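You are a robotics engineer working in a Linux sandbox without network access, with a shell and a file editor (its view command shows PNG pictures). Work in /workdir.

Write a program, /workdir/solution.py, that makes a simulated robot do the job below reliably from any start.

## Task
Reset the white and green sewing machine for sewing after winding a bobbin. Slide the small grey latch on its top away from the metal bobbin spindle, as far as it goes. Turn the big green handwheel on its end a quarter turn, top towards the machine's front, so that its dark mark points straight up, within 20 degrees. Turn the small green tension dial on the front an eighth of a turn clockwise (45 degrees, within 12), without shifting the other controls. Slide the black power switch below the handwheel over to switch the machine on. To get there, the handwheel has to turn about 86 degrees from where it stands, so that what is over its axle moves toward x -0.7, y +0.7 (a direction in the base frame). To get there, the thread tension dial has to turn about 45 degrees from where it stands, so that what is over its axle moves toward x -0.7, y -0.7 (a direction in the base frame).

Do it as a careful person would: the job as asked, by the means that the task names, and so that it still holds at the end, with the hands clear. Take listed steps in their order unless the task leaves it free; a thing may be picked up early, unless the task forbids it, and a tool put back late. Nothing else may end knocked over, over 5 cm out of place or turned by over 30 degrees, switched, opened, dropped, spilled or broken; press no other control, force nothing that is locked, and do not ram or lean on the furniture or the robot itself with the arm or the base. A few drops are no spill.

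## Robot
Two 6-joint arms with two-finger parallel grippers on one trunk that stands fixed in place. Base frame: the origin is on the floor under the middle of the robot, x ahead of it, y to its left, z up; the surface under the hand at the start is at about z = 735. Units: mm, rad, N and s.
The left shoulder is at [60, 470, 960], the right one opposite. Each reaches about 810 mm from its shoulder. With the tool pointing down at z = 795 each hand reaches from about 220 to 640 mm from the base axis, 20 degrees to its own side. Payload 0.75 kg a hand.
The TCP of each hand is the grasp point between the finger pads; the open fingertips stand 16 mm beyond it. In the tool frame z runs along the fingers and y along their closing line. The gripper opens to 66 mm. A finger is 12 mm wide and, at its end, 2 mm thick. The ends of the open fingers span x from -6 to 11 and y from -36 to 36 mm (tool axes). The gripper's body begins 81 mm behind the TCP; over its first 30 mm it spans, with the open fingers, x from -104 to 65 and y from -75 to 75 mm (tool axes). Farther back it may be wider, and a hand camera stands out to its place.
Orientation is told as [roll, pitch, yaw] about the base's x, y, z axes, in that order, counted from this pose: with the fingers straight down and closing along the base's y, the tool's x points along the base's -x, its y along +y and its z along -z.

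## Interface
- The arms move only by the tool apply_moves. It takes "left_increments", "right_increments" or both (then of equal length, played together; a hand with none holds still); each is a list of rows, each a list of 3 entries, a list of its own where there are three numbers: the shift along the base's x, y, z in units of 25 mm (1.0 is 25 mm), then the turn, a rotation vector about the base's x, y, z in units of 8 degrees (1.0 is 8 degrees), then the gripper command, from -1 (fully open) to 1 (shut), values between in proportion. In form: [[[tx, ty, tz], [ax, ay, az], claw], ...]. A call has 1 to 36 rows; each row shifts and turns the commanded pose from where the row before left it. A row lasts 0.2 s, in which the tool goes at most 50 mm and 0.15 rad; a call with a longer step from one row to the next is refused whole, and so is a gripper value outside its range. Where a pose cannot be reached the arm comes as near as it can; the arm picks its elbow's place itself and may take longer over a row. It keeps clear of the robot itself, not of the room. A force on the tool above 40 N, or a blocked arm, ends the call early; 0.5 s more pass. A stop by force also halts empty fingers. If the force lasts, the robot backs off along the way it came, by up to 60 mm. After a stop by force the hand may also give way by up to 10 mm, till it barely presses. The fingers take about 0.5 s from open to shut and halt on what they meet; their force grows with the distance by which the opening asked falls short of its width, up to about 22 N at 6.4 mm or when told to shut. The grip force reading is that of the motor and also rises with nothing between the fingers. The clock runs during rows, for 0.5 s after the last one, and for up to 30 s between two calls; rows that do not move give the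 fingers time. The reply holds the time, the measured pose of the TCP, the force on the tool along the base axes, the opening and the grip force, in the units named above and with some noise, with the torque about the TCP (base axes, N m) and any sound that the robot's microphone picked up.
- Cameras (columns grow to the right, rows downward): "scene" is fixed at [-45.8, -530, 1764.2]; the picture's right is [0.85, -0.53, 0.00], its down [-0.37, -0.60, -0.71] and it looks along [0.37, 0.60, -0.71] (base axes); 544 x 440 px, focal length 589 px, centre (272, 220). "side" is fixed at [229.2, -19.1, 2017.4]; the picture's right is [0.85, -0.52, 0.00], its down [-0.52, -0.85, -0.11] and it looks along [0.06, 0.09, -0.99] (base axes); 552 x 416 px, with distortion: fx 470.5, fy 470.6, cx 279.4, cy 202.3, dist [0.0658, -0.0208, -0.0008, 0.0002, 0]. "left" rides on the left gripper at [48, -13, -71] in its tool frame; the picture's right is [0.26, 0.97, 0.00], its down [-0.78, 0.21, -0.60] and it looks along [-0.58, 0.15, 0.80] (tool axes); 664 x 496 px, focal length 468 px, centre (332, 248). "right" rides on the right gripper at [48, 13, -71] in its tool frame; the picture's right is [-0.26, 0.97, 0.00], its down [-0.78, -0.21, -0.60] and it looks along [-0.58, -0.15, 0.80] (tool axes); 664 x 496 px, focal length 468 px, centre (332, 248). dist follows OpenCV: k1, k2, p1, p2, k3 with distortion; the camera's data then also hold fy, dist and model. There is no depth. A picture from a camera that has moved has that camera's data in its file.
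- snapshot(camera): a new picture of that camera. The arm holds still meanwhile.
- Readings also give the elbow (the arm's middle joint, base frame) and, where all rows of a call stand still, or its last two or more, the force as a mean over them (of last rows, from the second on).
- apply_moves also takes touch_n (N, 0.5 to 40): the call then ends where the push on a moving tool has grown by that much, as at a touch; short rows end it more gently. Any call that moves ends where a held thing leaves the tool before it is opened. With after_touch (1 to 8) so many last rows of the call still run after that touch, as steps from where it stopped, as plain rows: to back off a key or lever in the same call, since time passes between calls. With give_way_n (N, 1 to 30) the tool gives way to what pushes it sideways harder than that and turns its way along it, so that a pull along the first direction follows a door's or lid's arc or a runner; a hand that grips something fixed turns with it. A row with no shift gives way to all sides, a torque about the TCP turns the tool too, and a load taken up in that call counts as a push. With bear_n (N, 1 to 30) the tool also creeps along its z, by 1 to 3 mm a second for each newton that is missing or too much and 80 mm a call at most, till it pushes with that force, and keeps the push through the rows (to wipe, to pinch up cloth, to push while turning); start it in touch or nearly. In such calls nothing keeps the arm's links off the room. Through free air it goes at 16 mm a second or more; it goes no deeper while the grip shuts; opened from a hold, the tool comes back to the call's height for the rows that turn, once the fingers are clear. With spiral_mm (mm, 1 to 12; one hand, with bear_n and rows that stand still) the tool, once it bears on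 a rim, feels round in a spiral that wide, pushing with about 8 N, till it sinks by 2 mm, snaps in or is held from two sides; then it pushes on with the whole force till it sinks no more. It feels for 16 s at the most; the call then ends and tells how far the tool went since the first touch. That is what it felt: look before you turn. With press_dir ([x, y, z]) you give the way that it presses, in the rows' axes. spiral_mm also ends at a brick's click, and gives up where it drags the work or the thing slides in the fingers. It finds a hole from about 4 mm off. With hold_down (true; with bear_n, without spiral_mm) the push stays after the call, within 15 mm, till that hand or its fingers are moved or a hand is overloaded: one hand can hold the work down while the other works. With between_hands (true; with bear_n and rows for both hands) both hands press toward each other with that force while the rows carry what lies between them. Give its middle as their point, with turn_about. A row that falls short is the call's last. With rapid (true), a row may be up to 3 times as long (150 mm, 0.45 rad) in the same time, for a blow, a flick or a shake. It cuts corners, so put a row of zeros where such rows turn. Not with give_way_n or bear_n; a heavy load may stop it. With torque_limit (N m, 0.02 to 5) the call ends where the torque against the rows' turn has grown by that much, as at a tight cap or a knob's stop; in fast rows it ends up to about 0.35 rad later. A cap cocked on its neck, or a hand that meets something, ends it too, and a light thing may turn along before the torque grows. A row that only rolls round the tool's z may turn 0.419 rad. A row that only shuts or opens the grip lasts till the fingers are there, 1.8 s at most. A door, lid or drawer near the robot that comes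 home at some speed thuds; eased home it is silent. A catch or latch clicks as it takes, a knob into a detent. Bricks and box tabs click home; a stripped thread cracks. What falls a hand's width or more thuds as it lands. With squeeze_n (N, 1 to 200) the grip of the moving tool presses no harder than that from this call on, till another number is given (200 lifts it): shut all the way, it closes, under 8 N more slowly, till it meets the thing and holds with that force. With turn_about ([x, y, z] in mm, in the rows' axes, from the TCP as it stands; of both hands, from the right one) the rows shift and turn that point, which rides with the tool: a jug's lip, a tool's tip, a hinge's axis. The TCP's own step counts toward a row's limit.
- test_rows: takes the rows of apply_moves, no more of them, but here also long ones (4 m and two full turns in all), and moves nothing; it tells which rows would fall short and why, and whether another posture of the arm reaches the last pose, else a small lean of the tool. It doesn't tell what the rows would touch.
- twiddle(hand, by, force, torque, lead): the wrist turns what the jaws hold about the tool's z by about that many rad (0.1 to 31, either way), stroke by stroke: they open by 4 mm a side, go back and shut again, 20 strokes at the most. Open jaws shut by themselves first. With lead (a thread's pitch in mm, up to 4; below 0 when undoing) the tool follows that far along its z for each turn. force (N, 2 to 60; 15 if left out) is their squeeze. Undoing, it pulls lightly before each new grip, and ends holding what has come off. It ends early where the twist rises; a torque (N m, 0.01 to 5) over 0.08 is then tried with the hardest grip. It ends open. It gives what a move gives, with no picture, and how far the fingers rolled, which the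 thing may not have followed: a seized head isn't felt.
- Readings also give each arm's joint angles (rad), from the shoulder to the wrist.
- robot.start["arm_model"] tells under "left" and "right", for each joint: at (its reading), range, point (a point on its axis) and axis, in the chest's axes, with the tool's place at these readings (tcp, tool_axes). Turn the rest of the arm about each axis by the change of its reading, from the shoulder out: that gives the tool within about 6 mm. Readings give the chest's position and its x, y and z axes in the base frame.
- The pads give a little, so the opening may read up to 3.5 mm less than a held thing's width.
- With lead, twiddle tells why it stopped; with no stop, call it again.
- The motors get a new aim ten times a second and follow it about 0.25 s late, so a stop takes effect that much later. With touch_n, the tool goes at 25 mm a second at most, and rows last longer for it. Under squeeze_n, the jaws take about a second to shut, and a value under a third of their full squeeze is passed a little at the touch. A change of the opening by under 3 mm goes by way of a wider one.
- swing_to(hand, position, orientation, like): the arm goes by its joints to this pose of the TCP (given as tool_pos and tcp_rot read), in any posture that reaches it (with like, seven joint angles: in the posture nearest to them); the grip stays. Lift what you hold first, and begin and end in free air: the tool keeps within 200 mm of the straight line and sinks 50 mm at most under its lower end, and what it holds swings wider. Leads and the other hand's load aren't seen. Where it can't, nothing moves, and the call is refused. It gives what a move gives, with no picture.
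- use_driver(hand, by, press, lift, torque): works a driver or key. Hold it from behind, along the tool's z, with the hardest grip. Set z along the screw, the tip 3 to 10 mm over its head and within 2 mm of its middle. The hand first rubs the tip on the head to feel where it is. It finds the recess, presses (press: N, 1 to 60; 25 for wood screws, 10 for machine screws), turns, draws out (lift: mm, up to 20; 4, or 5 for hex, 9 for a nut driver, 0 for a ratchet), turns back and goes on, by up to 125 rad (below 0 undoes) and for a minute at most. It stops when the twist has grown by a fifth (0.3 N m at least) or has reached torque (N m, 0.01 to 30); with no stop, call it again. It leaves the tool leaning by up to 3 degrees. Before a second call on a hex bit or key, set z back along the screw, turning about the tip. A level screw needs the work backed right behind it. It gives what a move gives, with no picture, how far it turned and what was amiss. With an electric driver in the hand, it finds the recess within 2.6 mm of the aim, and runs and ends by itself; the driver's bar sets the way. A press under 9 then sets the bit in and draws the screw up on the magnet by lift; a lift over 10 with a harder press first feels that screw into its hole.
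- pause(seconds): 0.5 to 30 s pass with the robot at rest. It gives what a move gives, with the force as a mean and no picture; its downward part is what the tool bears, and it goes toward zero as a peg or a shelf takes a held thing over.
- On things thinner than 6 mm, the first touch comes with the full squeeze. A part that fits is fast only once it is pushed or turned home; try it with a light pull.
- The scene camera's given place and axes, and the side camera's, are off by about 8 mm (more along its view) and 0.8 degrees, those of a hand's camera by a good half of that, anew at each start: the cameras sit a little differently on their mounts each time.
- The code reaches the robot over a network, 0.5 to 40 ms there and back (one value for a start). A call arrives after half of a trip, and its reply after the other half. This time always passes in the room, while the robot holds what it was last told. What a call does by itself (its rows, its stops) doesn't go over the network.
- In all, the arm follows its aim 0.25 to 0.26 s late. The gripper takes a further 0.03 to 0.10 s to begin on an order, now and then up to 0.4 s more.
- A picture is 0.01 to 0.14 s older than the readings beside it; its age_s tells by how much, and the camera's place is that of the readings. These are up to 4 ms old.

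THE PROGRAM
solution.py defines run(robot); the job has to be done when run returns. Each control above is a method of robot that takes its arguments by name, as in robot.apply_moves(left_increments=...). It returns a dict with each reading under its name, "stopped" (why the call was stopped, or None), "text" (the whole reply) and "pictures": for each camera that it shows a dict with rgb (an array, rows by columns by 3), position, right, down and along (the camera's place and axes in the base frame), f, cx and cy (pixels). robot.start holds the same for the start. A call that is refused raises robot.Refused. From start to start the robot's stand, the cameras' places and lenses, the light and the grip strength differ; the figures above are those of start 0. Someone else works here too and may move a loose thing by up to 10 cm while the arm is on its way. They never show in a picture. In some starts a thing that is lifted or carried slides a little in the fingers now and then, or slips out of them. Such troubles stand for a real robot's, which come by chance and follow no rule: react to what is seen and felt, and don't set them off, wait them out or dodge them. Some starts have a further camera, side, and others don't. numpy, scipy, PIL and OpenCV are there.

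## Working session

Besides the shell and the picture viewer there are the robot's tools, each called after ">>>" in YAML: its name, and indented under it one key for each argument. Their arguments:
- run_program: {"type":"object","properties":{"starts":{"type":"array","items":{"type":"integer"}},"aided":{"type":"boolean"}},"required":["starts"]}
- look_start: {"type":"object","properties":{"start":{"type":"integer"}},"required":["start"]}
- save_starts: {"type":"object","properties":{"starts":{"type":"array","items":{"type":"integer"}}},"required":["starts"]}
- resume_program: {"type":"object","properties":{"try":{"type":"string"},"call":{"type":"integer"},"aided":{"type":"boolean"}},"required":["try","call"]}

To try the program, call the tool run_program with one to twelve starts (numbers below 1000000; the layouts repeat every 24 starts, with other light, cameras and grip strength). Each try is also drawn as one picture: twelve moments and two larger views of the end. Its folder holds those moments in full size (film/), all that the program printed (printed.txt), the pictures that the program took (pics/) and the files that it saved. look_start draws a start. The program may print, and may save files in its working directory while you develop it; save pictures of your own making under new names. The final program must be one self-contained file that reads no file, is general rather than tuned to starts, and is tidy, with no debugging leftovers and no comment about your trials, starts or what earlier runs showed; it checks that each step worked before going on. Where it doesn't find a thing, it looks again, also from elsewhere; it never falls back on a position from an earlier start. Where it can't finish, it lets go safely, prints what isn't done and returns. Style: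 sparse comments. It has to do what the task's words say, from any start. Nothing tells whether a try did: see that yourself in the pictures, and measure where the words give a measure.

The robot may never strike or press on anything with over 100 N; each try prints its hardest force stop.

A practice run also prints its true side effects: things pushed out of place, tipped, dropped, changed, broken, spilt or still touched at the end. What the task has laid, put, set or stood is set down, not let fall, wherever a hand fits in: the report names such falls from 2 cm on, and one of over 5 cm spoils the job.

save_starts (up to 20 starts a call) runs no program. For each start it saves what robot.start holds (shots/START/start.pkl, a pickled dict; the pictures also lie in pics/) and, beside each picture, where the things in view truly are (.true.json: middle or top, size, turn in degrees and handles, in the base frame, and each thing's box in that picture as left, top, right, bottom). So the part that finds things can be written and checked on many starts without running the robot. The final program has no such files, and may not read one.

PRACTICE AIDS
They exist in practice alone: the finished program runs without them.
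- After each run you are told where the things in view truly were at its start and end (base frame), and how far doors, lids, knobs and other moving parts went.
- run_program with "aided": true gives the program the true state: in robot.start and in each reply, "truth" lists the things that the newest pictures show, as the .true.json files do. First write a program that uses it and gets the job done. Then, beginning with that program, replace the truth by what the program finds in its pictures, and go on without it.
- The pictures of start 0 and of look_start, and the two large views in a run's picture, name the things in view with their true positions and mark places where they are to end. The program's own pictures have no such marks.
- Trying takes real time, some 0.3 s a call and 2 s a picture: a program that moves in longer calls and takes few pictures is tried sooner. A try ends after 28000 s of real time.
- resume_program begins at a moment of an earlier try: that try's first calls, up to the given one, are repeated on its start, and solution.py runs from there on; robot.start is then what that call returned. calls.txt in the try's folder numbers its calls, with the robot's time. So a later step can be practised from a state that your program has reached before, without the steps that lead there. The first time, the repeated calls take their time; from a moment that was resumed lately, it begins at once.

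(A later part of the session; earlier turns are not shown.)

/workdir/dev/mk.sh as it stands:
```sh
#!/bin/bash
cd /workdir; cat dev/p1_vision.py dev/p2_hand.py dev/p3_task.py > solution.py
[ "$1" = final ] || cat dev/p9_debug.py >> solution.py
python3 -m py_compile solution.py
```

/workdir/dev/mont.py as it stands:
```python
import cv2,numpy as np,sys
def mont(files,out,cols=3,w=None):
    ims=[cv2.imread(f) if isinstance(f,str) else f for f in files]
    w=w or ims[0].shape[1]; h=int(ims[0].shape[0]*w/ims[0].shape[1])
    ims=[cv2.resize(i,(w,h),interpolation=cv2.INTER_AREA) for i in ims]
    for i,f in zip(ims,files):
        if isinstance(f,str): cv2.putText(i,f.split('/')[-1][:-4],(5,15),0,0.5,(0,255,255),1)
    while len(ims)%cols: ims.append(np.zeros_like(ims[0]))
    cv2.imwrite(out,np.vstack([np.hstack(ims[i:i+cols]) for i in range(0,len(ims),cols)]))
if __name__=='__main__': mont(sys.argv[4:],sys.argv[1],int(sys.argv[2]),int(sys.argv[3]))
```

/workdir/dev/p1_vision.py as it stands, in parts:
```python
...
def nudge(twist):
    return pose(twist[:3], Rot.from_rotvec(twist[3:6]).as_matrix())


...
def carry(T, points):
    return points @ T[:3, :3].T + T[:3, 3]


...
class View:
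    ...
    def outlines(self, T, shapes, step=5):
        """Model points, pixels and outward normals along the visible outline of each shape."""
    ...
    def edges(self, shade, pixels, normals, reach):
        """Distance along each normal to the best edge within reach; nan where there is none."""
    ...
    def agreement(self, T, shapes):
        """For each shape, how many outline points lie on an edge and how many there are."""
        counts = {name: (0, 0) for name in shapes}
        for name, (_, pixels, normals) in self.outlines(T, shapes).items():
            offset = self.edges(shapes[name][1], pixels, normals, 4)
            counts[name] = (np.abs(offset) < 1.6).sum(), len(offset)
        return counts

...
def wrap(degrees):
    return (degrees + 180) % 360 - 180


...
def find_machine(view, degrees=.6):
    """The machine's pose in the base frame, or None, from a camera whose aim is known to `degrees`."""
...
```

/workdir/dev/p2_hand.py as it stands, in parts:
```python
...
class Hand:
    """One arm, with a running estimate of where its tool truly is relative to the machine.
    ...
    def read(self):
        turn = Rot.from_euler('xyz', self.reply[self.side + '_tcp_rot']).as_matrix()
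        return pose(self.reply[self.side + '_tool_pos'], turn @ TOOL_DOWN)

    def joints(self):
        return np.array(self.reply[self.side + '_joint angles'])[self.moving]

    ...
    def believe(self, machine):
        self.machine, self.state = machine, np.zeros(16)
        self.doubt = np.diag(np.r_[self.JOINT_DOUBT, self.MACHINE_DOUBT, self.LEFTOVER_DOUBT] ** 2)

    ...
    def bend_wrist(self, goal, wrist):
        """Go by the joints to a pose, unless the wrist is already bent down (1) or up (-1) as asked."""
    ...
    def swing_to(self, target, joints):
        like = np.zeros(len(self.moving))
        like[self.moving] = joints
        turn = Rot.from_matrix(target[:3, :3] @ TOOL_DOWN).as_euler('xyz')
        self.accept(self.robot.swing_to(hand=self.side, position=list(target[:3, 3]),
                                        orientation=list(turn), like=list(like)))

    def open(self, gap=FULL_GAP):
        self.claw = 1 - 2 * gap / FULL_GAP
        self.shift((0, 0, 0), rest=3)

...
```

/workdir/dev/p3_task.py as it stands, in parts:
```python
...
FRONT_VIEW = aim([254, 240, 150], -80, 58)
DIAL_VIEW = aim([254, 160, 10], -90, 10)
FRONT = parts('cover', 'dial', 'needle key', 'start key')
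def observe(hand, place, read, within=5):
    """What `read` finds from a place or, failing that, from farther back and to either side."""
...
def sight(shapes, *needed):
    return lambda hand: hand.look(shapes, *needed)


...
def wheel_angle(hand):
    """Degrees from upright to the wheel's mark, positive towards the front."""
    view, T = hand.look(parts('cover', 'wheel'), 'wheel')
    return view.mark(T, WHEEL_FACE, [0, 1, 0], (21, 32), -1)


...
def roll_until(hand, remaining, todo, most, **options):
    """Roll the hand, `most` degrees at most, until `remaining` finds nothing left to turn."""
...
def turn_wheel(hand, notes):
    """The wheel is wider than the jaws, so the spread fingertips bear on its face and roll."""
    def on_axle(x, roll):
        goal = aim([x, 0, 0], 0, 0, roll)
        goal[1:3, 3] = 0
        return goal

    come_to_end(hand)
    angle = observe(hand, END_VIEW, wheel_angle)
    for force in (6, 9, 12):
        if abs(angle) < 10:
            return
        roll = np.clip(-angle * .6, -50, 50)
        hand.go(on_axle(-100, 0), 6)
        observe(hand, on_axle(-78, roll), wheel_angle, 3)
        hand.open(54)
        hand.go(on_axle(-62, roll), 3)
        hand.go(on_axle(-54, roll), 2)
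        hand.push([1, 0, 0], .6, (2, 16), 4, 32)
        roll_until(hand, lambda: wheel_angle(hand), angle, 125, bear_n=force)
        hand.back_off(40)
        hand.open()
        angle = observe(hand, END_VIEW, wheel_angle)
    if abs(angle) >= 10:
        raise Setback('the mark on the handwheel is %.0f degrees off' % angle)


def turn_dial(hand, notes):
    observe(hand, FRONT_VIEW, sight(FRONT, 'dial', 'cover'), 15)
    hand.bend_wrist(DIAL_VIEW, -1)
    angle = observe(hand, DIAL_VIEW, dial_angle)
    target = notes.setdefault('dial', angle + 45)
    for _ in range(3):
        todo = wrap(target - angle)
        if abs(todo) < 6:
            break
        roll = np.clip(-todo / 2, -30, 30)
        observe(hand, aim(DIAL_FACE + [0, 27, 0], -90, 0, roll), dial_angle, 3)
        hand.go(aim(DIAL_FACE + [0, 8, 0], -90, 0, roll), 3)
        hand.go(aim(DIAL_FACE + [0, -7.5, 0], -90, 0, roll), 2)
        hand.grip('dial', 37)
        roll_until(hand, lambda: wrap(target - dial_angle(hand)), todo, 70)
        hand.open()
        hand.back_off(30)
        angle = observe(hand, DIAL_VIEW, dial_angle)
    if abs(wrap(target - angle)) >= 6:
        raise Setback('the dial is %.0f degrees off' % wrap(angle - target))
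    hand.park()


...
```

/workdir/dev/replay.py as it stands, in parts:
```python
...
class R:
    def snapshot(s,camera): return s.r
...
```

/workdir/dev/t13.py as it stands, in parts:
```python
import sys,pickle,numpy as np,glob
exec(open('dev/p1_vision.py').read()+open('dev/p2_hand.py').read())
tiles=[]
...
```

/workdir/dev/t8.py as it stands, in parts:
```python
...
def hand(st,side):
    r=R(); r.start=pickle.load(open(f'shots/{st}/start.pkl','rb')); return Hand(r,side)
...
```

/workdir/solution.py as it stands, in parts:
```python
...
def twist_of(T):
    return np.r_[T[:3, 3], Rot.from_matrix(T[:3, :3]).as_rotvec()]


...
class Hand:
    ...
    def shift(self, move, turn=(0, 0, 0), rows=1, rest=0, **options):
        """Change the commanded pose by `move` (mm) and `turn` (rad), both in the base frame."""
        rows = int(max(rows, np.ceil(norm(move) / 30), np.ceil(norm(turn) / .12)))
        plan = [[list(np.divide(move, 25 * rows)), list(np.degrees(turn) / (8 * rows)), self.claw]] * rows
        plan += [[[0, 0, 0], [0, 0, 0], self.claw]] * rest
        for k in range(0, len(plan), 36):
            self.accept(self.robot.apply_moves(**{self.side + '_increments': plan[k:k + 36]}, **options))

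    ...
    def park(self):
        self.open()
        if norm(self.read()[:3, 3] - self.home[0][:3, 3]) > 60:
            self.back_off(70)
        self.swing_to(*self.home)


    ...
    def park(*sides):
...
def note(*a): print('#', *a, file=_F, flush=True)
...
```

View /workdir/dev/o.png

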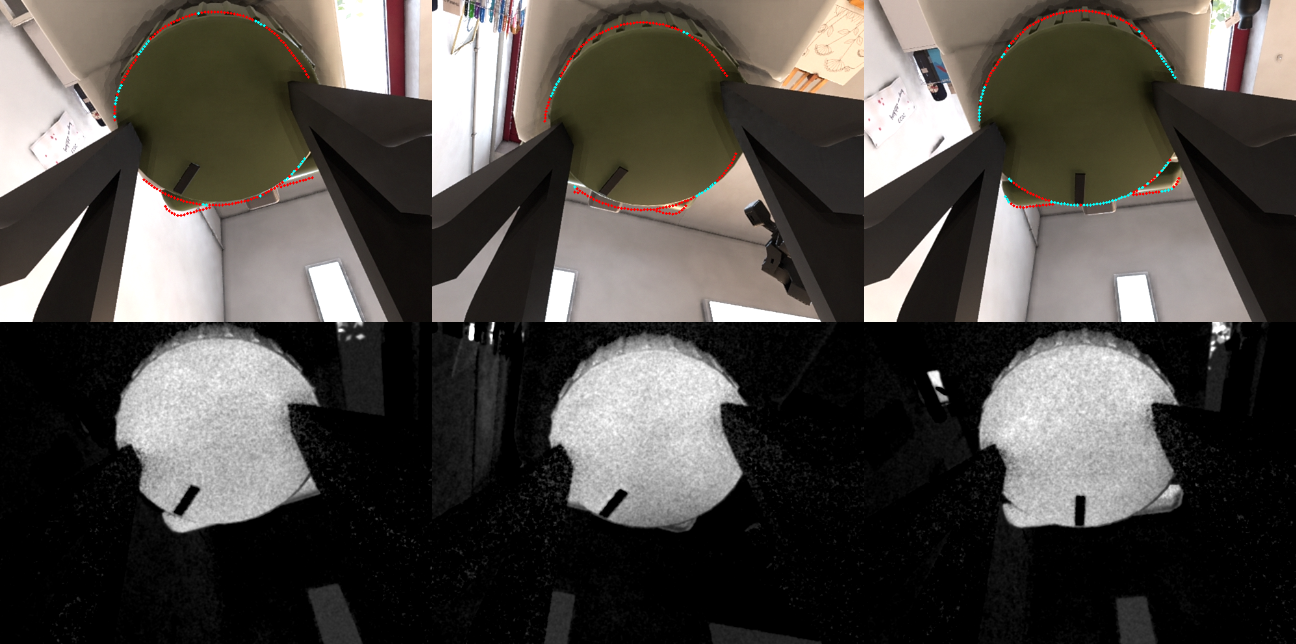

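```bash
cd /workdir && python3 - <<'E'
s=open('dev/p1_vision.py').read()
s=s.replace('''        for name, (_, pixels, normals) in self.outlines(T, shapes).items():
            offset = self.edges(shapes[name][1], pixels, normals, 4)
            counts[name] = (np.abs(offset) < 1.6).sum(), len(offset)
''','''        for name, (model, pixels, normals) in self.outlines(T, shapes).items():
            offset = self.edges(shapes[name][1], pixels, normals, 4)
            slack = 1.6 if name.startswith('finger') else np.clip(.7 * self.focal[0] / carry(T, model)[:, 2], 1.6, 3.5)
            counts[name] = (np.abs(offset) < slack).sum(), len(offset)
''')
open('dev/p1_vision.py','w').write(s)
s=open('dev/p3_task.py').read()
s=s.replace("roll_until(hand, lambda: wheel_angle(hand), angle, 125, bear_n=force)","# The arm gives a few degrees before the wheel follows.\n        roll_until(hand, lambda: wheel_angle(hand), angle + 6 * np.sign(angle), 125, bear_n=force)")
s=s.replace("    if abs(angle) >= 10:","    if abs(angle) > 15:").replace("if abs(wrap(target - angle)) >= 6:","if abs(wrap(target - angle)) > 9:")
open('dev/p3_task.py','w').write(s)
E
cat > dev/x_swing.py <<'E'

def run(robot):
    h = Hand(robot, 'left'); h.believe(find_machine(View(robot.start['pictures']['scene'])))
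    observe(h, FRONT_VIEW, sight(FRONT, 'dial', 'cover'), 15)
    back = h.read(), h.joints(); rng = np.random.default_rng(0); out = open('swing.txt', 'w')
    for k in range(40):
        d = np.r_[rng.uniform(-20, 20, 3), np.radians(rng.uniform(-4, 4, 3))]
        G = DIAL_VIEW.copy(); G[:3, 3] += d[:3]; G[:3, :3] = nudge(d)[:3, :3] @ G[:3, :3]
        t = h.reply['time']
        try: h.bend_wrist(G, -1); r = 'ok %.1f' % (h.reply['time'] - t)
        except (Setback, robot.Refused) as e: r = 'FAIL ' + str(e)
        print(k, d[:3].round(), np.degrees(d[3:]).round(), r, h.joints().round(2), file=out, flush=True)
        try: h.swing_to(*back)
        except (Setback, robot.Refused) as e: print('back FAIL', e, file=out, flush=True)
E
cat dev/p1_vision.py dev/p2_hand.py dev/p3_task.py dev/x_swing.py > solution.py
```

```text
(no output)
```

>>> run_program:
  starts: [12]
  aided: true

```text
start 12: the program ran to its end; ended at 242 s after 82 calls; force stops 0; side effects: none; picture: runs/012_start12/film.png
truly, at the start (base frame, mm): bobbin winder latch middle [430.0, -30.0, 1027.0], slid to 7.0 (shut 0.0, open 7.0); handwheel middle [405.0, -54.0, 957.0], turned to 273.7 degrees (shut 0.0, open 360.0); thread tension dial middle [565.0, 194.0, 961.0], turned to -0.0 degrees (shut -120.0, open 120.0); sewing machine power switch middle [394.0, -29.0, 821.0], slid to -0.0 (shut 0.0, open 10.0); speed slider middle [456.0, 83.0, 814.0], slid to 0.0 (shut 0.0, open 58.0); embroidery hoop middle [377.0, -541.0, 739.0], turned 55.0 degrees; needle up-down key middle [612.0, 232.0, 948.0], slid to -0.0 (shut 0.0, open 2.0); bobbin middle [441.0, -415.0, 741.0], turned -45.0 degrees; bobbin middle [417.0, -375.0, 741.0], turned -45.0 degrees;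 start key middle [633.0, 253.0, 948.0], slid to -0.0 (shut 0.0, open 2.0)
truly, at the end (base frame, mm): bobbin winder latch middle [430.0, -30.0, 1027.0], slid to 7.0 (shut 0.0, open 7.0); handwheel middle [405.0, -54.0, 957.0], turned to 273.7 degrees (shut 0.0, open 360.0); thread tension dial middle [565.0, 194.0, 961.0], turned to -0.0 degrees (shut -120.0, open 120.0); sewing machine power switch middle [394.0, -29.0, 821.0], slid to -0.0 (shut 0.0, open 10.0); speed slider middle [456.0, 83.0, 814.0], slid to 0.0 (shut 0.0, open 58.0); needle up-down key middle [612.0, 232.0, 948.0], slid to -0.0 (shut 0.0, open 2.0); start key middle [633.0, 253.0, 948.0], slid to -0.0 (shut 0.0, open 2.0); lilac sample middle [606.0, 191.0, 852.0]; bar tack key middle [494.0, 112.0, 854.0], slid to -0.0 (shut 0.0, open 2.0); sewing machine middle [560.0, 150.0, 884.0], turned -135.0 degrees; eyelet key middle [475.0, 93.0, 854.0], slid to -0.0 (shut 0.0, open 2.0); pedal treadle middle [614.0, 201.0, 835.0], turned to -0.0 degrees (shut 0.0, open 8.0); bobbin winder shaft middle [443.0, -16.0, 1023.0], turned to -0.0 degrees (shut 0.0, open 360.0); star stitch key middle [457.0, 75.0, 854.0], slid to -0.0 (shut 0.0, open 2.0); foot pedal middle [602.0, 185.0, 830.0], turned -123.0 degrees; cross stitch key middle [439.0, 56.0, 854.0], slid to -0.0 (shut 0.0, open 2.0)
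truly, parts that move: bobbin winder latch slides from 0 (shut) to 7 (open) mm: 7 at the start, 7 to 7 on the way, 7 at the end; handwheel turns from 0 (shut) to 360 (open) degrees: 273.7 at the start, 273.7 to 273.7 on the way, 273.7 at the end; thread tension dial turns from -120 (shut) to 120 (open) degrees: -0 at the start, -0 to -0 on the way, -0 at the end; sewing machine power switch slides from 0 (shut) to 10 (open) mm: -0 at the start, -0 to -0 on the way, -0 at the end; speed slider slides from 0 (shut) to 58 (open) mm: 0 at the start, 0 to 0 on the way, 0 at the end; needle up-down key slides from 0 (shut) to 2 (open) mm: -0 at the start, -0 to -0 on the way, -0 at the end; start key slides from 0 (shut) to 2 (open) mm: -0 at the start, -0 to -0 on the way, -0 at the end; bar tack key slides from 0 (shut) to 2 (open) mm: -0 at the start, -0 to -0 on the way, -0 at the end
```

```bash
cd /workdir && dev/mk.sh; grep -c ok runs/012_start12/swing.txt; grep FAIL runs/012_start12/swing.txt | cut -c1-200; awk '{for(i=1;i<=NF;i++) if($i=="ok") printf "%s ", $(i+1)}' runs/012_start12/swing.txt
```

```text
40
5.7 2.9 3.0 3.0 2.9 2.9 3.2 2.8 3.0 2.8 2.9 3.0 2.9 3.0 2.8 2.9 3.0 3.0 3.3 3.0 2.8 3.0 3.1 2.9 2.9 2.9 3.0 2.9 2.8 2.8 3.0 2.9 2.8 3.8 3.0 2.9 2.9 2.8 2.8 3.1 
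```

```bash
cd /workdir && head -3 runs/012_start12/swing.txt; for d in runs/009* runs/010* runs/011*; do echo -n "${d#runs/} "; awk '/swing_to/{printf "%.1f ", $2-p} {p=$2}' $d/calls.txt; echo; done; head -5 runs/012_start12/calls.txt
```

```text
0 [  5.  -9. -18.] [-4.  3.  3.] ok 5.7 [ 0.23  0.27  2.27 -0.7  -0.89  0.39]
1 [4. 9. 2.] [ 3.  3. -4.] ok 2.9 [ 0.14  0.15  2.24 -1.14 -0.78  0.72]
2 [ 14. -19.   9.] [-3.  3.  0.] ok 3.0 [ 0.2   0.22  2.18 -0.89 -0.81  0.57]
009_start1 2.8 4.4 3.9 3.5 
009_start3 3.2 3.9 3.9 3.6 
009_start7 2.9 4.2 4.0 3.6 
010_start11 3.1 4.3 4.0 3.7 
010_start12 2.4 0.8 3.2 1.3 3.6 4.6 3.9 4.1 3.7 
010_start4 2.9 4.3 3.9 3.4 
010_start5 3.0 4.3 3.8 3.6 
010_start6 3.2 4.1 3.9 3.7 
010_start8 3.1 5.3 3.9 3.6 
011_start12 3.1 4.6 3.9 3.7 
011_start15 3.1 4.6 3.8 3.7 
011_start27 3.1 4.5 3.8 3.6 
011_start30 3.1 4.4 3.9 3.8 
1 4.3 s apply_moves
2 4.3 s snapshot
3 10.0 s swing_to
4 13.0 s swing_to
5 15.9 s swing_to
```

```bash
cd /workdir && cat > dev/x_moved.py <<'E'

_rng = np.random.default_rng()
def _spoil(f):
    done = []
    def g(hand, notes):
        if not done:
            done.append(1); a = _rng.uniform(0, 2 * np.pi); d = _rng.uniform(25, 100); t = _rng.uniform(-.15, .15)
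            mid = nudge([200, 0, 0, 0, 0, 0])
            hand.machine = hand.machine @ mid @ nudge([d * np.cos(a), d * np.sin(a), 0, 0, 0, t]) @ inv(mid)
            print('spoil', f.__name__, round(d * np.cos(a)), round(d * np.sin(a)), round(np.degrees(t))); note('SPOIL')
        return f(hand, notes)
    return g
slide_latch, turn_wheel, turn_dial = map(_spoil, (slide_latch, turn_wheel, turn_dial))
E
dev/mk.sh; cat dev/x_moved.py >> solution.py
```

```text
(no output)
```

>>> run_program:
  starts: [0,1,2,12]
  aided: true

```text
start 0: the program ran to its end; ended at 141 s after 124 calls; force stops 0; side effects: none; picture: runs/013_start0/film.png
truly, at the start (base frame, mm): bobbin winder latch middle [430.0, -30.0, 1027.0], slid to 7.0 (shut 0.0, open 7.0); handwheel middle [405.0, -54.0, 957.0], turned to 273.7 degrees (shut 0.0, open 360.0); thread tension dial middle [565.0, 194.0, 961.0], turned to -0.0 degrees (shut -120.0, open 120.0); sewing machine power switch middle [394.0, -29.0, 821.0], slid to -0.0 (shut 0.0, open 10.0); speed slider middle [456.0, 83.0, 814.0], slid to 0.0 (shut 0.0, open 58.0); embroidery hoop middle [377.0, -541.0, 739.0], turned 55.0 degrees; bobbin middle [441.0, -415.0, 741.0], turned -45.0 degrees; bobbin middle [417.0, -375.0, 741.0], turned -45.0 degrees
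truly, at the end (base frame, mm): bobbin winder latch middle [425.0, -35.0, 1027.0], slid to 0.0 (shut 0.0, open 7.0); handwheel middle [405.0, -54.0, 957.0], turned to 358.7 degrees (shut 0.0, open 360.0); thread tension dial middle [565.0, 194.0, 961.0], turned to 44.8 degrees (shut -120.0, open 120.0); sewing machine power switch middle [394.0, -29.0, 831.0], slid to 10.0 (shut 0.0, open 10.0); speed slider middle [456.0, 83.0, 814.0], slid to 0.0 (shut 0.0, open 58.0); embroidery hoop middle [377.0, -541.0, 739.0], turned 55.0 degrees; bobbin middle [441.0, -415.0, 741.0], turned -45.0 degrees; bobbin middle [417.0, -375.0, 741.0], turned -45.0 degrees; needle up-down key middle [612.0, 232.0, 948.0], slid to -0.0 (shut 0.0, open 2.0); start key middle [633.0, 254.0, 948.0], slid to -0.0 (shut 0.0, open 2.0); bobbin middle [481.0, -438.0, 741.0], turned -45.0 degrees
truly, parts that move: bobbin winder latch slides from 0 (shut) to 7 (open) mm: 7 at the start, -0 to 7 on the way, 0 at the end; handwheel turns from 0 (shut) to 360 (open) degrees: 273.7 at the start, 273.7 to 358.7 on the way, 358.7 at the end; thread tension dial turns from -120 (shut) to 120 (open) degrees: -0 at the start, -0 to 44.8 on the way, 44.8 at the end; sewing machine power switch slides from 0 (shut) to 10 (open) mm: -0 at the start, -0 to 10 on the way, 10 at the end; speed slider slides from 0 (shut) to 58 (open) mm: 0 at the start, 0 to 0 on the way, 0 at the end; bobbin winder shaft turns from 0 (shut) to 360 (open) degrees: -0 at the start, -0 to -0 on the way, -0 at the end; button stitch key slides from 0 (shut) to 2 (open) mm: -0 at the start, -0 to -0 on the way, -0 at the end; cross stitch key slides from 0 (shut) to 2 (open) mm: -0 at the start, -0 to -0 on the way, -0 at the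 end
spoil slide_latch -4 -53 -3
spoil turn_wheel 12 -32 0
Could not turn the handwheel: the cover is not seen where it should be
spoil turn_dial -48 63 3
All four controls are set.

start 1: the program ran to its end; ended at 167 s after 146 calls; force stops 0; side effects: none; picture: runs/013_start1/film.png
truly, at the start (base frame, mm): bobbin winder latch middle [536.0, 6.0, 1027.0], slid to 7.0 (shut 0.0, open 7.0); handwheel middle [512.0, -19.0, 957.0], turned to 273.7 degrees (shut 0.0, open 360.0); thread tension dial middle [671.0, 230.0, 961.0], turned to -0.0 degrees (shut -120.0, open 120.0); sewing machine power switch middle [500.0, 6.0, 821.0], slid to -0.0 (shut 0.0, open 10.0); speed slider middle [562.0, 118.0, 814.0], slid to 0.0 (shut 0.0, open 58.0)
truly, at the end (base frame, mm): bobbin winder latch middle [531.0, 1.0, 1027.0], slid to 0.0 (shut 0.0, open 7.0); handwheel middle [512.0, -19.0, 957.0], turned to 358.3 degrees (shut 0.0, open 360.0); thread tension dial middle [671.0, 230.0, 961.0], turned to 44.6 degrees (shut -120.0, open 120.0); sewing machine power switch middle [500.0, 6.0, 831.0], slid to 10.0 (shut 0.0, open 10.0); speed slider middle [562.0, 118.0, 814.0], slid to 0.0 (shut 0.0, open 58.0); embroidery hoop middle [483.0, -506.0, 739.0], turned 55.0 degrees
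truly, parts that move: bobbin winder latch slides from 0 (shut) to 7 (open) mm: 7 at the start, -0 to 7 on the way, 0 at the end; handwheel turns from 0 (shut) to 360 (open) degrees: 273.7 at the start, 273.7 to 358.7 on the way, 358.3 at the end; thread tension dial turns from -120 (shut) to 120 (open) degrees: -0 at the start, -0 to 44.6 on the way, 44.6 at the end; sewing machine power switch slides from 0 (shut) to 10 (open) mm: -0 at the start, -0 to 10 on the way, 10 at the end; speed slider slides from 0 (shut) to 58 (open) mm: 0 at the start, 0 to 0 on the way, 0 at the end; bobbin winder shaft turns from 0 (shut) to 360 (open) degrees: -0 at the start, -0 to -0 on the way, 0 at the end; needle up-down key slides from 0 (shut) to 2 (open) mm: -0 at the start, -0 to -0 on the way, -0 at the end; start key slides from 0 (shut) to 2 (open) mm: -0 at the start, -0 to -0 on the way, -0 at the end
spoil slide_latch 49 -86 8
Could not slide the bobbin latch: the wheel is not seen where it should be
spoil turn_wheel 4 54 7
Could not turn the handwheel: the cover is not seen where it should be
spoil turn_dial 57 1 2
All four controls are set.

start 2: the program ran to its end; ended at 169 s after 147 calls; force stops 0; side effects: none; picture: runs/013_start2/film.png
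truly, at the start (base frame, mm): bobbin winder latch middle [501.0, -30.0, 1027.0], slid to 7.0 (shut 0.0, open 7.0); handwheel middle [476.0, -54.0, 957.0], turned to 273.7 degrees (shut 0.0, open 360.0); thread tension dial middle [636.0, 194.0, 961.0], turned to -0.0 degrees (shut -120.0, open 120.0); sewing machine power switch middle [465.0, -29.0, 821.0], slid to -0.0 (shut 0.0, open 10.0); speed slider middle [527.0, 83.0, 814.0], slid to 0.0 (shut 0.0, open 58.0)
truly, at the end (base frame, mm): bobbin winder latch middle [496.0, -35.0, 1027.0], slid to 0.0 (shut 0.0, open 7.0); handwheel middle [476.0, -54.0, 957.0], turned to 357.9 degrees (shut 0.0, open 360.0); thread tension dial middle [636.0, 194.0, 961.0], turned to 44.4 degrees (shut -120.0, open 120.0); sewing machine power switch middle [465.0, -29.0, 831.0], slid to 10.0 (shut 0.0, open 10.0); speed slider middle [527.0, 83.0, 814.0], slid to 0.0 (shut 0.0, open 58.0); embroidery hoop middle [448.0, -541.0, 739.0], turned 55.0 degrees
truly, parts that move: bobbin winder latch slides from 0 (shut) to 7 (open) mm: 7 at the start, -0 to 7 on the way, 0 at the end; handwheel turns from 0 (shut) to 360 (open) degrees: 273.7 at the start, 273.7 to 359.6 on the way, 357.9 at the end; thread tension dial turns from -120 (shut) to 120 (open) degrees: -0 at the start, -0 to 44.4 on the way, 44.4 at the end; sewing machine power switch slides from 0 (shut) to 10 (open) mm: -0 at the start, -0 to 10 on the way, 10 at the end; speed slider slides from 0 (shut) to 58 (open) mm: 0 at the start, 0 to 0 on the way, 0 at the end; bobbin winder shaft turns from 0 (shut) to 360 (open) degrees: -0 at the start, -0 to -0 on the way, -0 at the end; dot stitch key slides from 0 (shut) to 2 (open) mm: -0 at the start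, -0 to -0 on the way, -0 at the end; needle bar slides from 0 (shut) to 24 (open) mm: -0 at the start, -0 to -0 on the way, -0 at the end
spoil slide_latch -27 2 8
Could not slide the bobbin latch: the cover is not seen where it should be
spoil turn_wheel -63 -74 -8
Could not turn the handwheel: the wheel is not seen where it should be
spoil turn_dial -86 43 -7
All four controls are set.

start 12: the program ran to its end; ended at 172 s after 152 calls; force stops 0; side effects: none; picture: runs/013_start12/film.png
truly, at the start (base frame, mm): bobbin winder latch middle [430.0, -30.0, 1027.0], slid to 7.0 (shut 0.0, open 7.0); handwheel middle [405.0, -54.0, 957.0], turned to 273.7 degrees (shut 0.0, open 360.0); thread tension dial middle [565.0, 194.0, 961.0], turned to -0.0 degrees (shut -120.0, open 120.0); sewing machine power switch middle [394.0, -29.0, 821.0], slid to -0.0 (shut 0.0, open 10.0); speed slider middle [456.0, 83.0, 814.0], slid to 0.0 (shut 0.0, open 58.0); embroidery hoop middle [377.0, -541.0, 739.0], turned 55.0 degrees; needle up-down key middle [612.0, 232.0, 948.0], slid to -0.0 (shut 0.0, open 2.0); bobbin middle [441.0, -415.0, 741.0], turned -45.0 degrees; bobbin middle [417.0, -375.0, 741.0], turned -45.0 degrees; start key middle [633.0, 253.0, 948.0], slid to -0.0 (shut 0.0, open 2.0)
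truly, at the end (base frame, mm): bobbin winder latch middle [425.0, -35.0, 1027.0], slid to 0.0 (shut 0.0, open 7.0); handwheel middle [405.0, -54.0, 957.0], turned to 360.4 degrees (shut 0.0, open 360.0); thread tension dial middle [565.0, 194.0, 961.0], turned to 44.6 degrees (shut -120.0, open 120.0); sewing machine power switch middle [394.0, -29.0, 831.0], slid to 10.0 (shut 0.0, open 10.0); speed slider middle [456.0, 83.0, 814.0], slid to 0.0 (shut 0.0, open 58.0); embroidery hoop middle [377.0, -541.0, 739.0], turned 55.0 degrees; bobbin middle [441.0, -415.0, 741.0], turned -45.0 degrees; bobbin middle [417.0, -375.0, 741.0], turned -45.0 degrees; needle up-down key middle [612.0, 232.0, 948.0], slid to -0.0 (shut 0.0, open 2.0); start key middle [633.0, 254.0, 948.0], slid to -0.0 (shut 0.0, open 2.0); bobbin middle [481.0, -438.0, 741.0], turned -45.0 degrees
truly, parts that move: bobbin winder latch slides from 0 (shut) to 7 (open) mm: 7 at the start, -0 to 7 on the way, 0 at the end; handwheel turns from 0 (shut) to 360 (open) degrees: 273.7 at the start, 273.7 to 360.5 on the way, 360.4 at the end; thread tension dial turns from -120 (shut) to 120 (open) degrees: -0 at the start, -0 to 44.6 on the way, 44.6 at the end; sewing machine power switch slides from 0 (shut) to 10 (open) mm: -0 at the start, -0 to 10 on the way, 10 at the end; speed slider slides from 0 (shut) to 58 (open) mm: 0 at the start, 0 to 0 on the way, 0 at the end; needle up-down key slides from 0 (shut) to 2 (open) mm: -0 at the start, -0 to -0 on the way, -0 at the end; start key slides from 0 (shut) to 2 (open) mm: -0 at the start, -0 to -0 on the way, -0 at the end; bobbin winder shaft turns from 0 (shut) to 360 (open) degrees: -0 at the start, -0 to -0 on the way, -0 at the end
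spoil slide_latch -8 -56 3
Could not slide the bobbin latch: the cover is not seen where it should be
spoil turn_wheel 33 19 -1
Could not turn the handwheel: the wheel is not seen where it should be
spoil turn_dial 29 41 3
All four controls are set.
```

```bash
cd /workdir && cat > dev/x_blind.py <<'E'

_find = find_machine
def _probe(robot):
    hands = {side: Hand(robot, side) for side in ('right', 'left')}
    M = _find(View(robot.start['pictures']['scene']))
    for name, hand in hands.items():
        for heading in (55, 30, 80):
            hand.park()
            hand.shift((0, 0, 0), (0, 0, np.radians(heading) * -np.sign(hand.home[0][1, 3])))
            m = _find(View(robot.snapshot(camera=name)['pictures'][name]), 3)
            print(name[0], heading, None if m is None else (twist_of(inv(M) @ m)[[0, 1, 5]] * [1, 1, 57.3]).round(), end='; ')
        hand.park()
def find_machine(view, degrees=.6):
    return None if degrees < 1 else _find(view, degrees)
_run2 = run
def run(robot):
    _probe(robot); _run2(robot)
E
dev/mk.sh; cat dev/x_blind.py >> solution.py
```

```text
(no output)
```

>>> run_program:
  starts: [0,1]
  aided: true

```text
start 0: the program ran to its end; ended at 303 s after 180 calls; force stops 0; side effects: none; picture: runs/014_start0/film.png
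truly, at the start (base frame, mm): bobbin winder latch middle [430.0, -30.0, 1027.0], slid to 7.0 (shut 0.0, open 7.0); handwheel middle [405.0, -54.0, 957.0], turned to 273.7 degrees (shut 0.0, open 360.0); thread tension dial middle [565.0, 194.0, 961.0], turned to -0.0 degrees (shut -120.0, open 120.0); sewing machine power switch middle [394.0, -29.0, 821.0], slid to -0.0 (shut 0.0, open 10.0); speed slider middle [456.0, 83.0, 814.0], slid to 0.0 (shut 0.0, open 58.0); embroidery hoop middle [377.0, -541.0, 739.0], turned 55.0 degrees; bobbin middle [441.0, -415.0, 741.0], turned -45.0 degrees; bobbin middle [417.0, -375.0, 741.0], turned -45.0 degrees
truly, at the end (base frame, mm): bobbin winder latch middle [430.0, -30.0, 1027.0], slid to 7.0 (shut 0.0, open 7.0); handwheel middle [405.0, -54.0, 957.0], turned to 273.7 degrees (shut 0.0, open 360.0); thread tension dial middle [565.0, 194.0, 961.0], turned to -0.0 degrees (shut -120.0, open 120.0); sewing machine power switch middle [394.0, -29.0, 821.0], slid to -0.0 (shut 0.0, open 10.0); speed slider middle [456.0, 83.0, 814.0], slid to 0.0 (shut 0.0, open 58.0); embroidery hoop middle [377.0, -541.0, 739.0], turned 55.0 degrees; bobbin middle [441.0, -415.0, 741.0], turned -45.0 degrees; bobbin middle [417.0, -375.0, 741.0], turned -45.0 degrees; needle up-down key middle [612.0, 232.0, 948.0], slid to -0.0 (shut 0.0, open 2.0)
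truly, parts that move: bobbin winder latch slides from 0 (shut) to 7 (open) mm: 7 at the start, 7 to 7 on the way, 7 at the end; handwheel turns from 0 (shut) to 360 (open) degrees: 273.7 at the start, 273.7 to 273.7 on the way, 273.7 at the end; thread tension dial turns from -120 (shut) to 120 (open) degrees: -0 at the start, -0 to -0 on the way, -0 at the end; sewing machine power switch slides from 0 (shut) to 10 (open) mm: -0 at the start, -0 to -0 on the way, -0 at the end; speed slider slides from 0 (shut) to 58 (open) mm: 0 at the start, 0 to 0 on the way, 0 at the end; needle up-down key slides from 0 (shut) to 2 (open) mm: -0 at the start, -0 to -0 on the way, -0 at the end; start key slides from 0 (shut) to 2 (open) mm: -0 at the start, -0 to -0 on the way, -0 at the end
r 55 None; r 30 None; r 80 None; l 55 None; l 30 None; l 80 None; Could not slide the bobbin latch: the sewing machine is not in sight
Could not slide the bobbin latch: the sewing machine is not in sight
Could not slide the bobbin latch: the sewing machine is not in sight
Could not slide the bobbin latch: the sewing machine is not in sight
Could not slide the bobbin latch: the sewing machine is not in sight
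Not done: slide the bobbin latch, turn the handwheel, turn the tension dial, switch the machine on

start 1: the program ran to its end; ended at 300 s after 180 calls; force stops 0; side effects: none; picture: runs/014_start1/film.png
truly, at the start (base frame, mm): bobbin winder latch middle [536.0, 6.0, 1027.0], slid to 7.0 (shut 0.0, open 7.0); handwheel middle [512.0, -19.0, 957.0], turned to 273.7 degrees (shut 0.0, open 360.0); thread tension dial middle [671.0, 230.0, 961.0], turned to -0.0 degrees (shut -120.0, open 120.0); sewing machine power switch middle [500.0, 6.0, 821.0], slid to -0.0 (shut 0.0, open 10.0); speed slider middle [562.0, 118.0, 814.0], slid to 0.0 (shut 0.0, open 58.0)
truly, at the end (base frame, mm): bobbin winder latch middle [536.0, 6.0, 1027.0], slid to 7.0 (shut 0.0, open 7.0); handwheel middle [512.0, -19.0, 957.0], turned to 273.7 degrees (shut 0.0, open 360.0); thread tension dial middle [671.0, 230.0, 961.0], turned to -0.0 degrees (shut -120.0, open 120.0); sewing machine power switch middle [500.0, 6.0, 821.0], slid to -0.0 (shut 0.0, open 10.0); speed slider middle [562.0, 118.0, 814.0], slid to 0.0 (shut 0.0, open 58.0)
truly, parts that move: bobbin winder latch slides from 0 (shut) to 7 (open) mm: 7 at the start, 7 to 7 on the way, 7 at the end; handwheel turns from 0 (shut) to 360 (open) degrees: 273.7 at the start, 273.7 to 273.7 on the way, 273.7 at the end; thread tension dial turns from -120 (shut) to 120 (open) degrees: -0 at the start, -0 to -0 on the way, -0 at the end; sewing machine power switch slides from 0 (shut) to 10 (open) mm: -0 at the start, -0 to -0 on the way, -0 at the end; speed slider slides from 0 (shut) to 58 (open) mm: 0 at the start, 0 to 0 on the way, 0 at the end
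r 55 None; r 30 None; r 80 None; l 55 None; l 30 None; l 80 None; Could not slide the bobbin latch: the sewing machine is not in sight
Could not slide the bobbin latch: the sewing machine is not in sight
Could not slide the bobbin latch: the sewing machine is not in sight
Could not slide the bobbin latch: the sewing machine is not in sight
Could not slide the bobbin latch: the sewing machine is not in sight
Not done: slide the bobbin latch, turn the handwheel, turn the tension dial, switch the machine on
```

```bash
cd /workdir && ls runs/014_start0/pics | grep png | head -8 | tr '\n' ' '; python3 dev/mont.py dev/o.png 3 400 $(ls runs/014_start0/pics/*.png | grep -v 000_ | head -6)
```

```text
000_left.png 000_right.png 000_scene.png 000_side.png 005_right.png 010_right.png 015_right.png 023_left.png 
```

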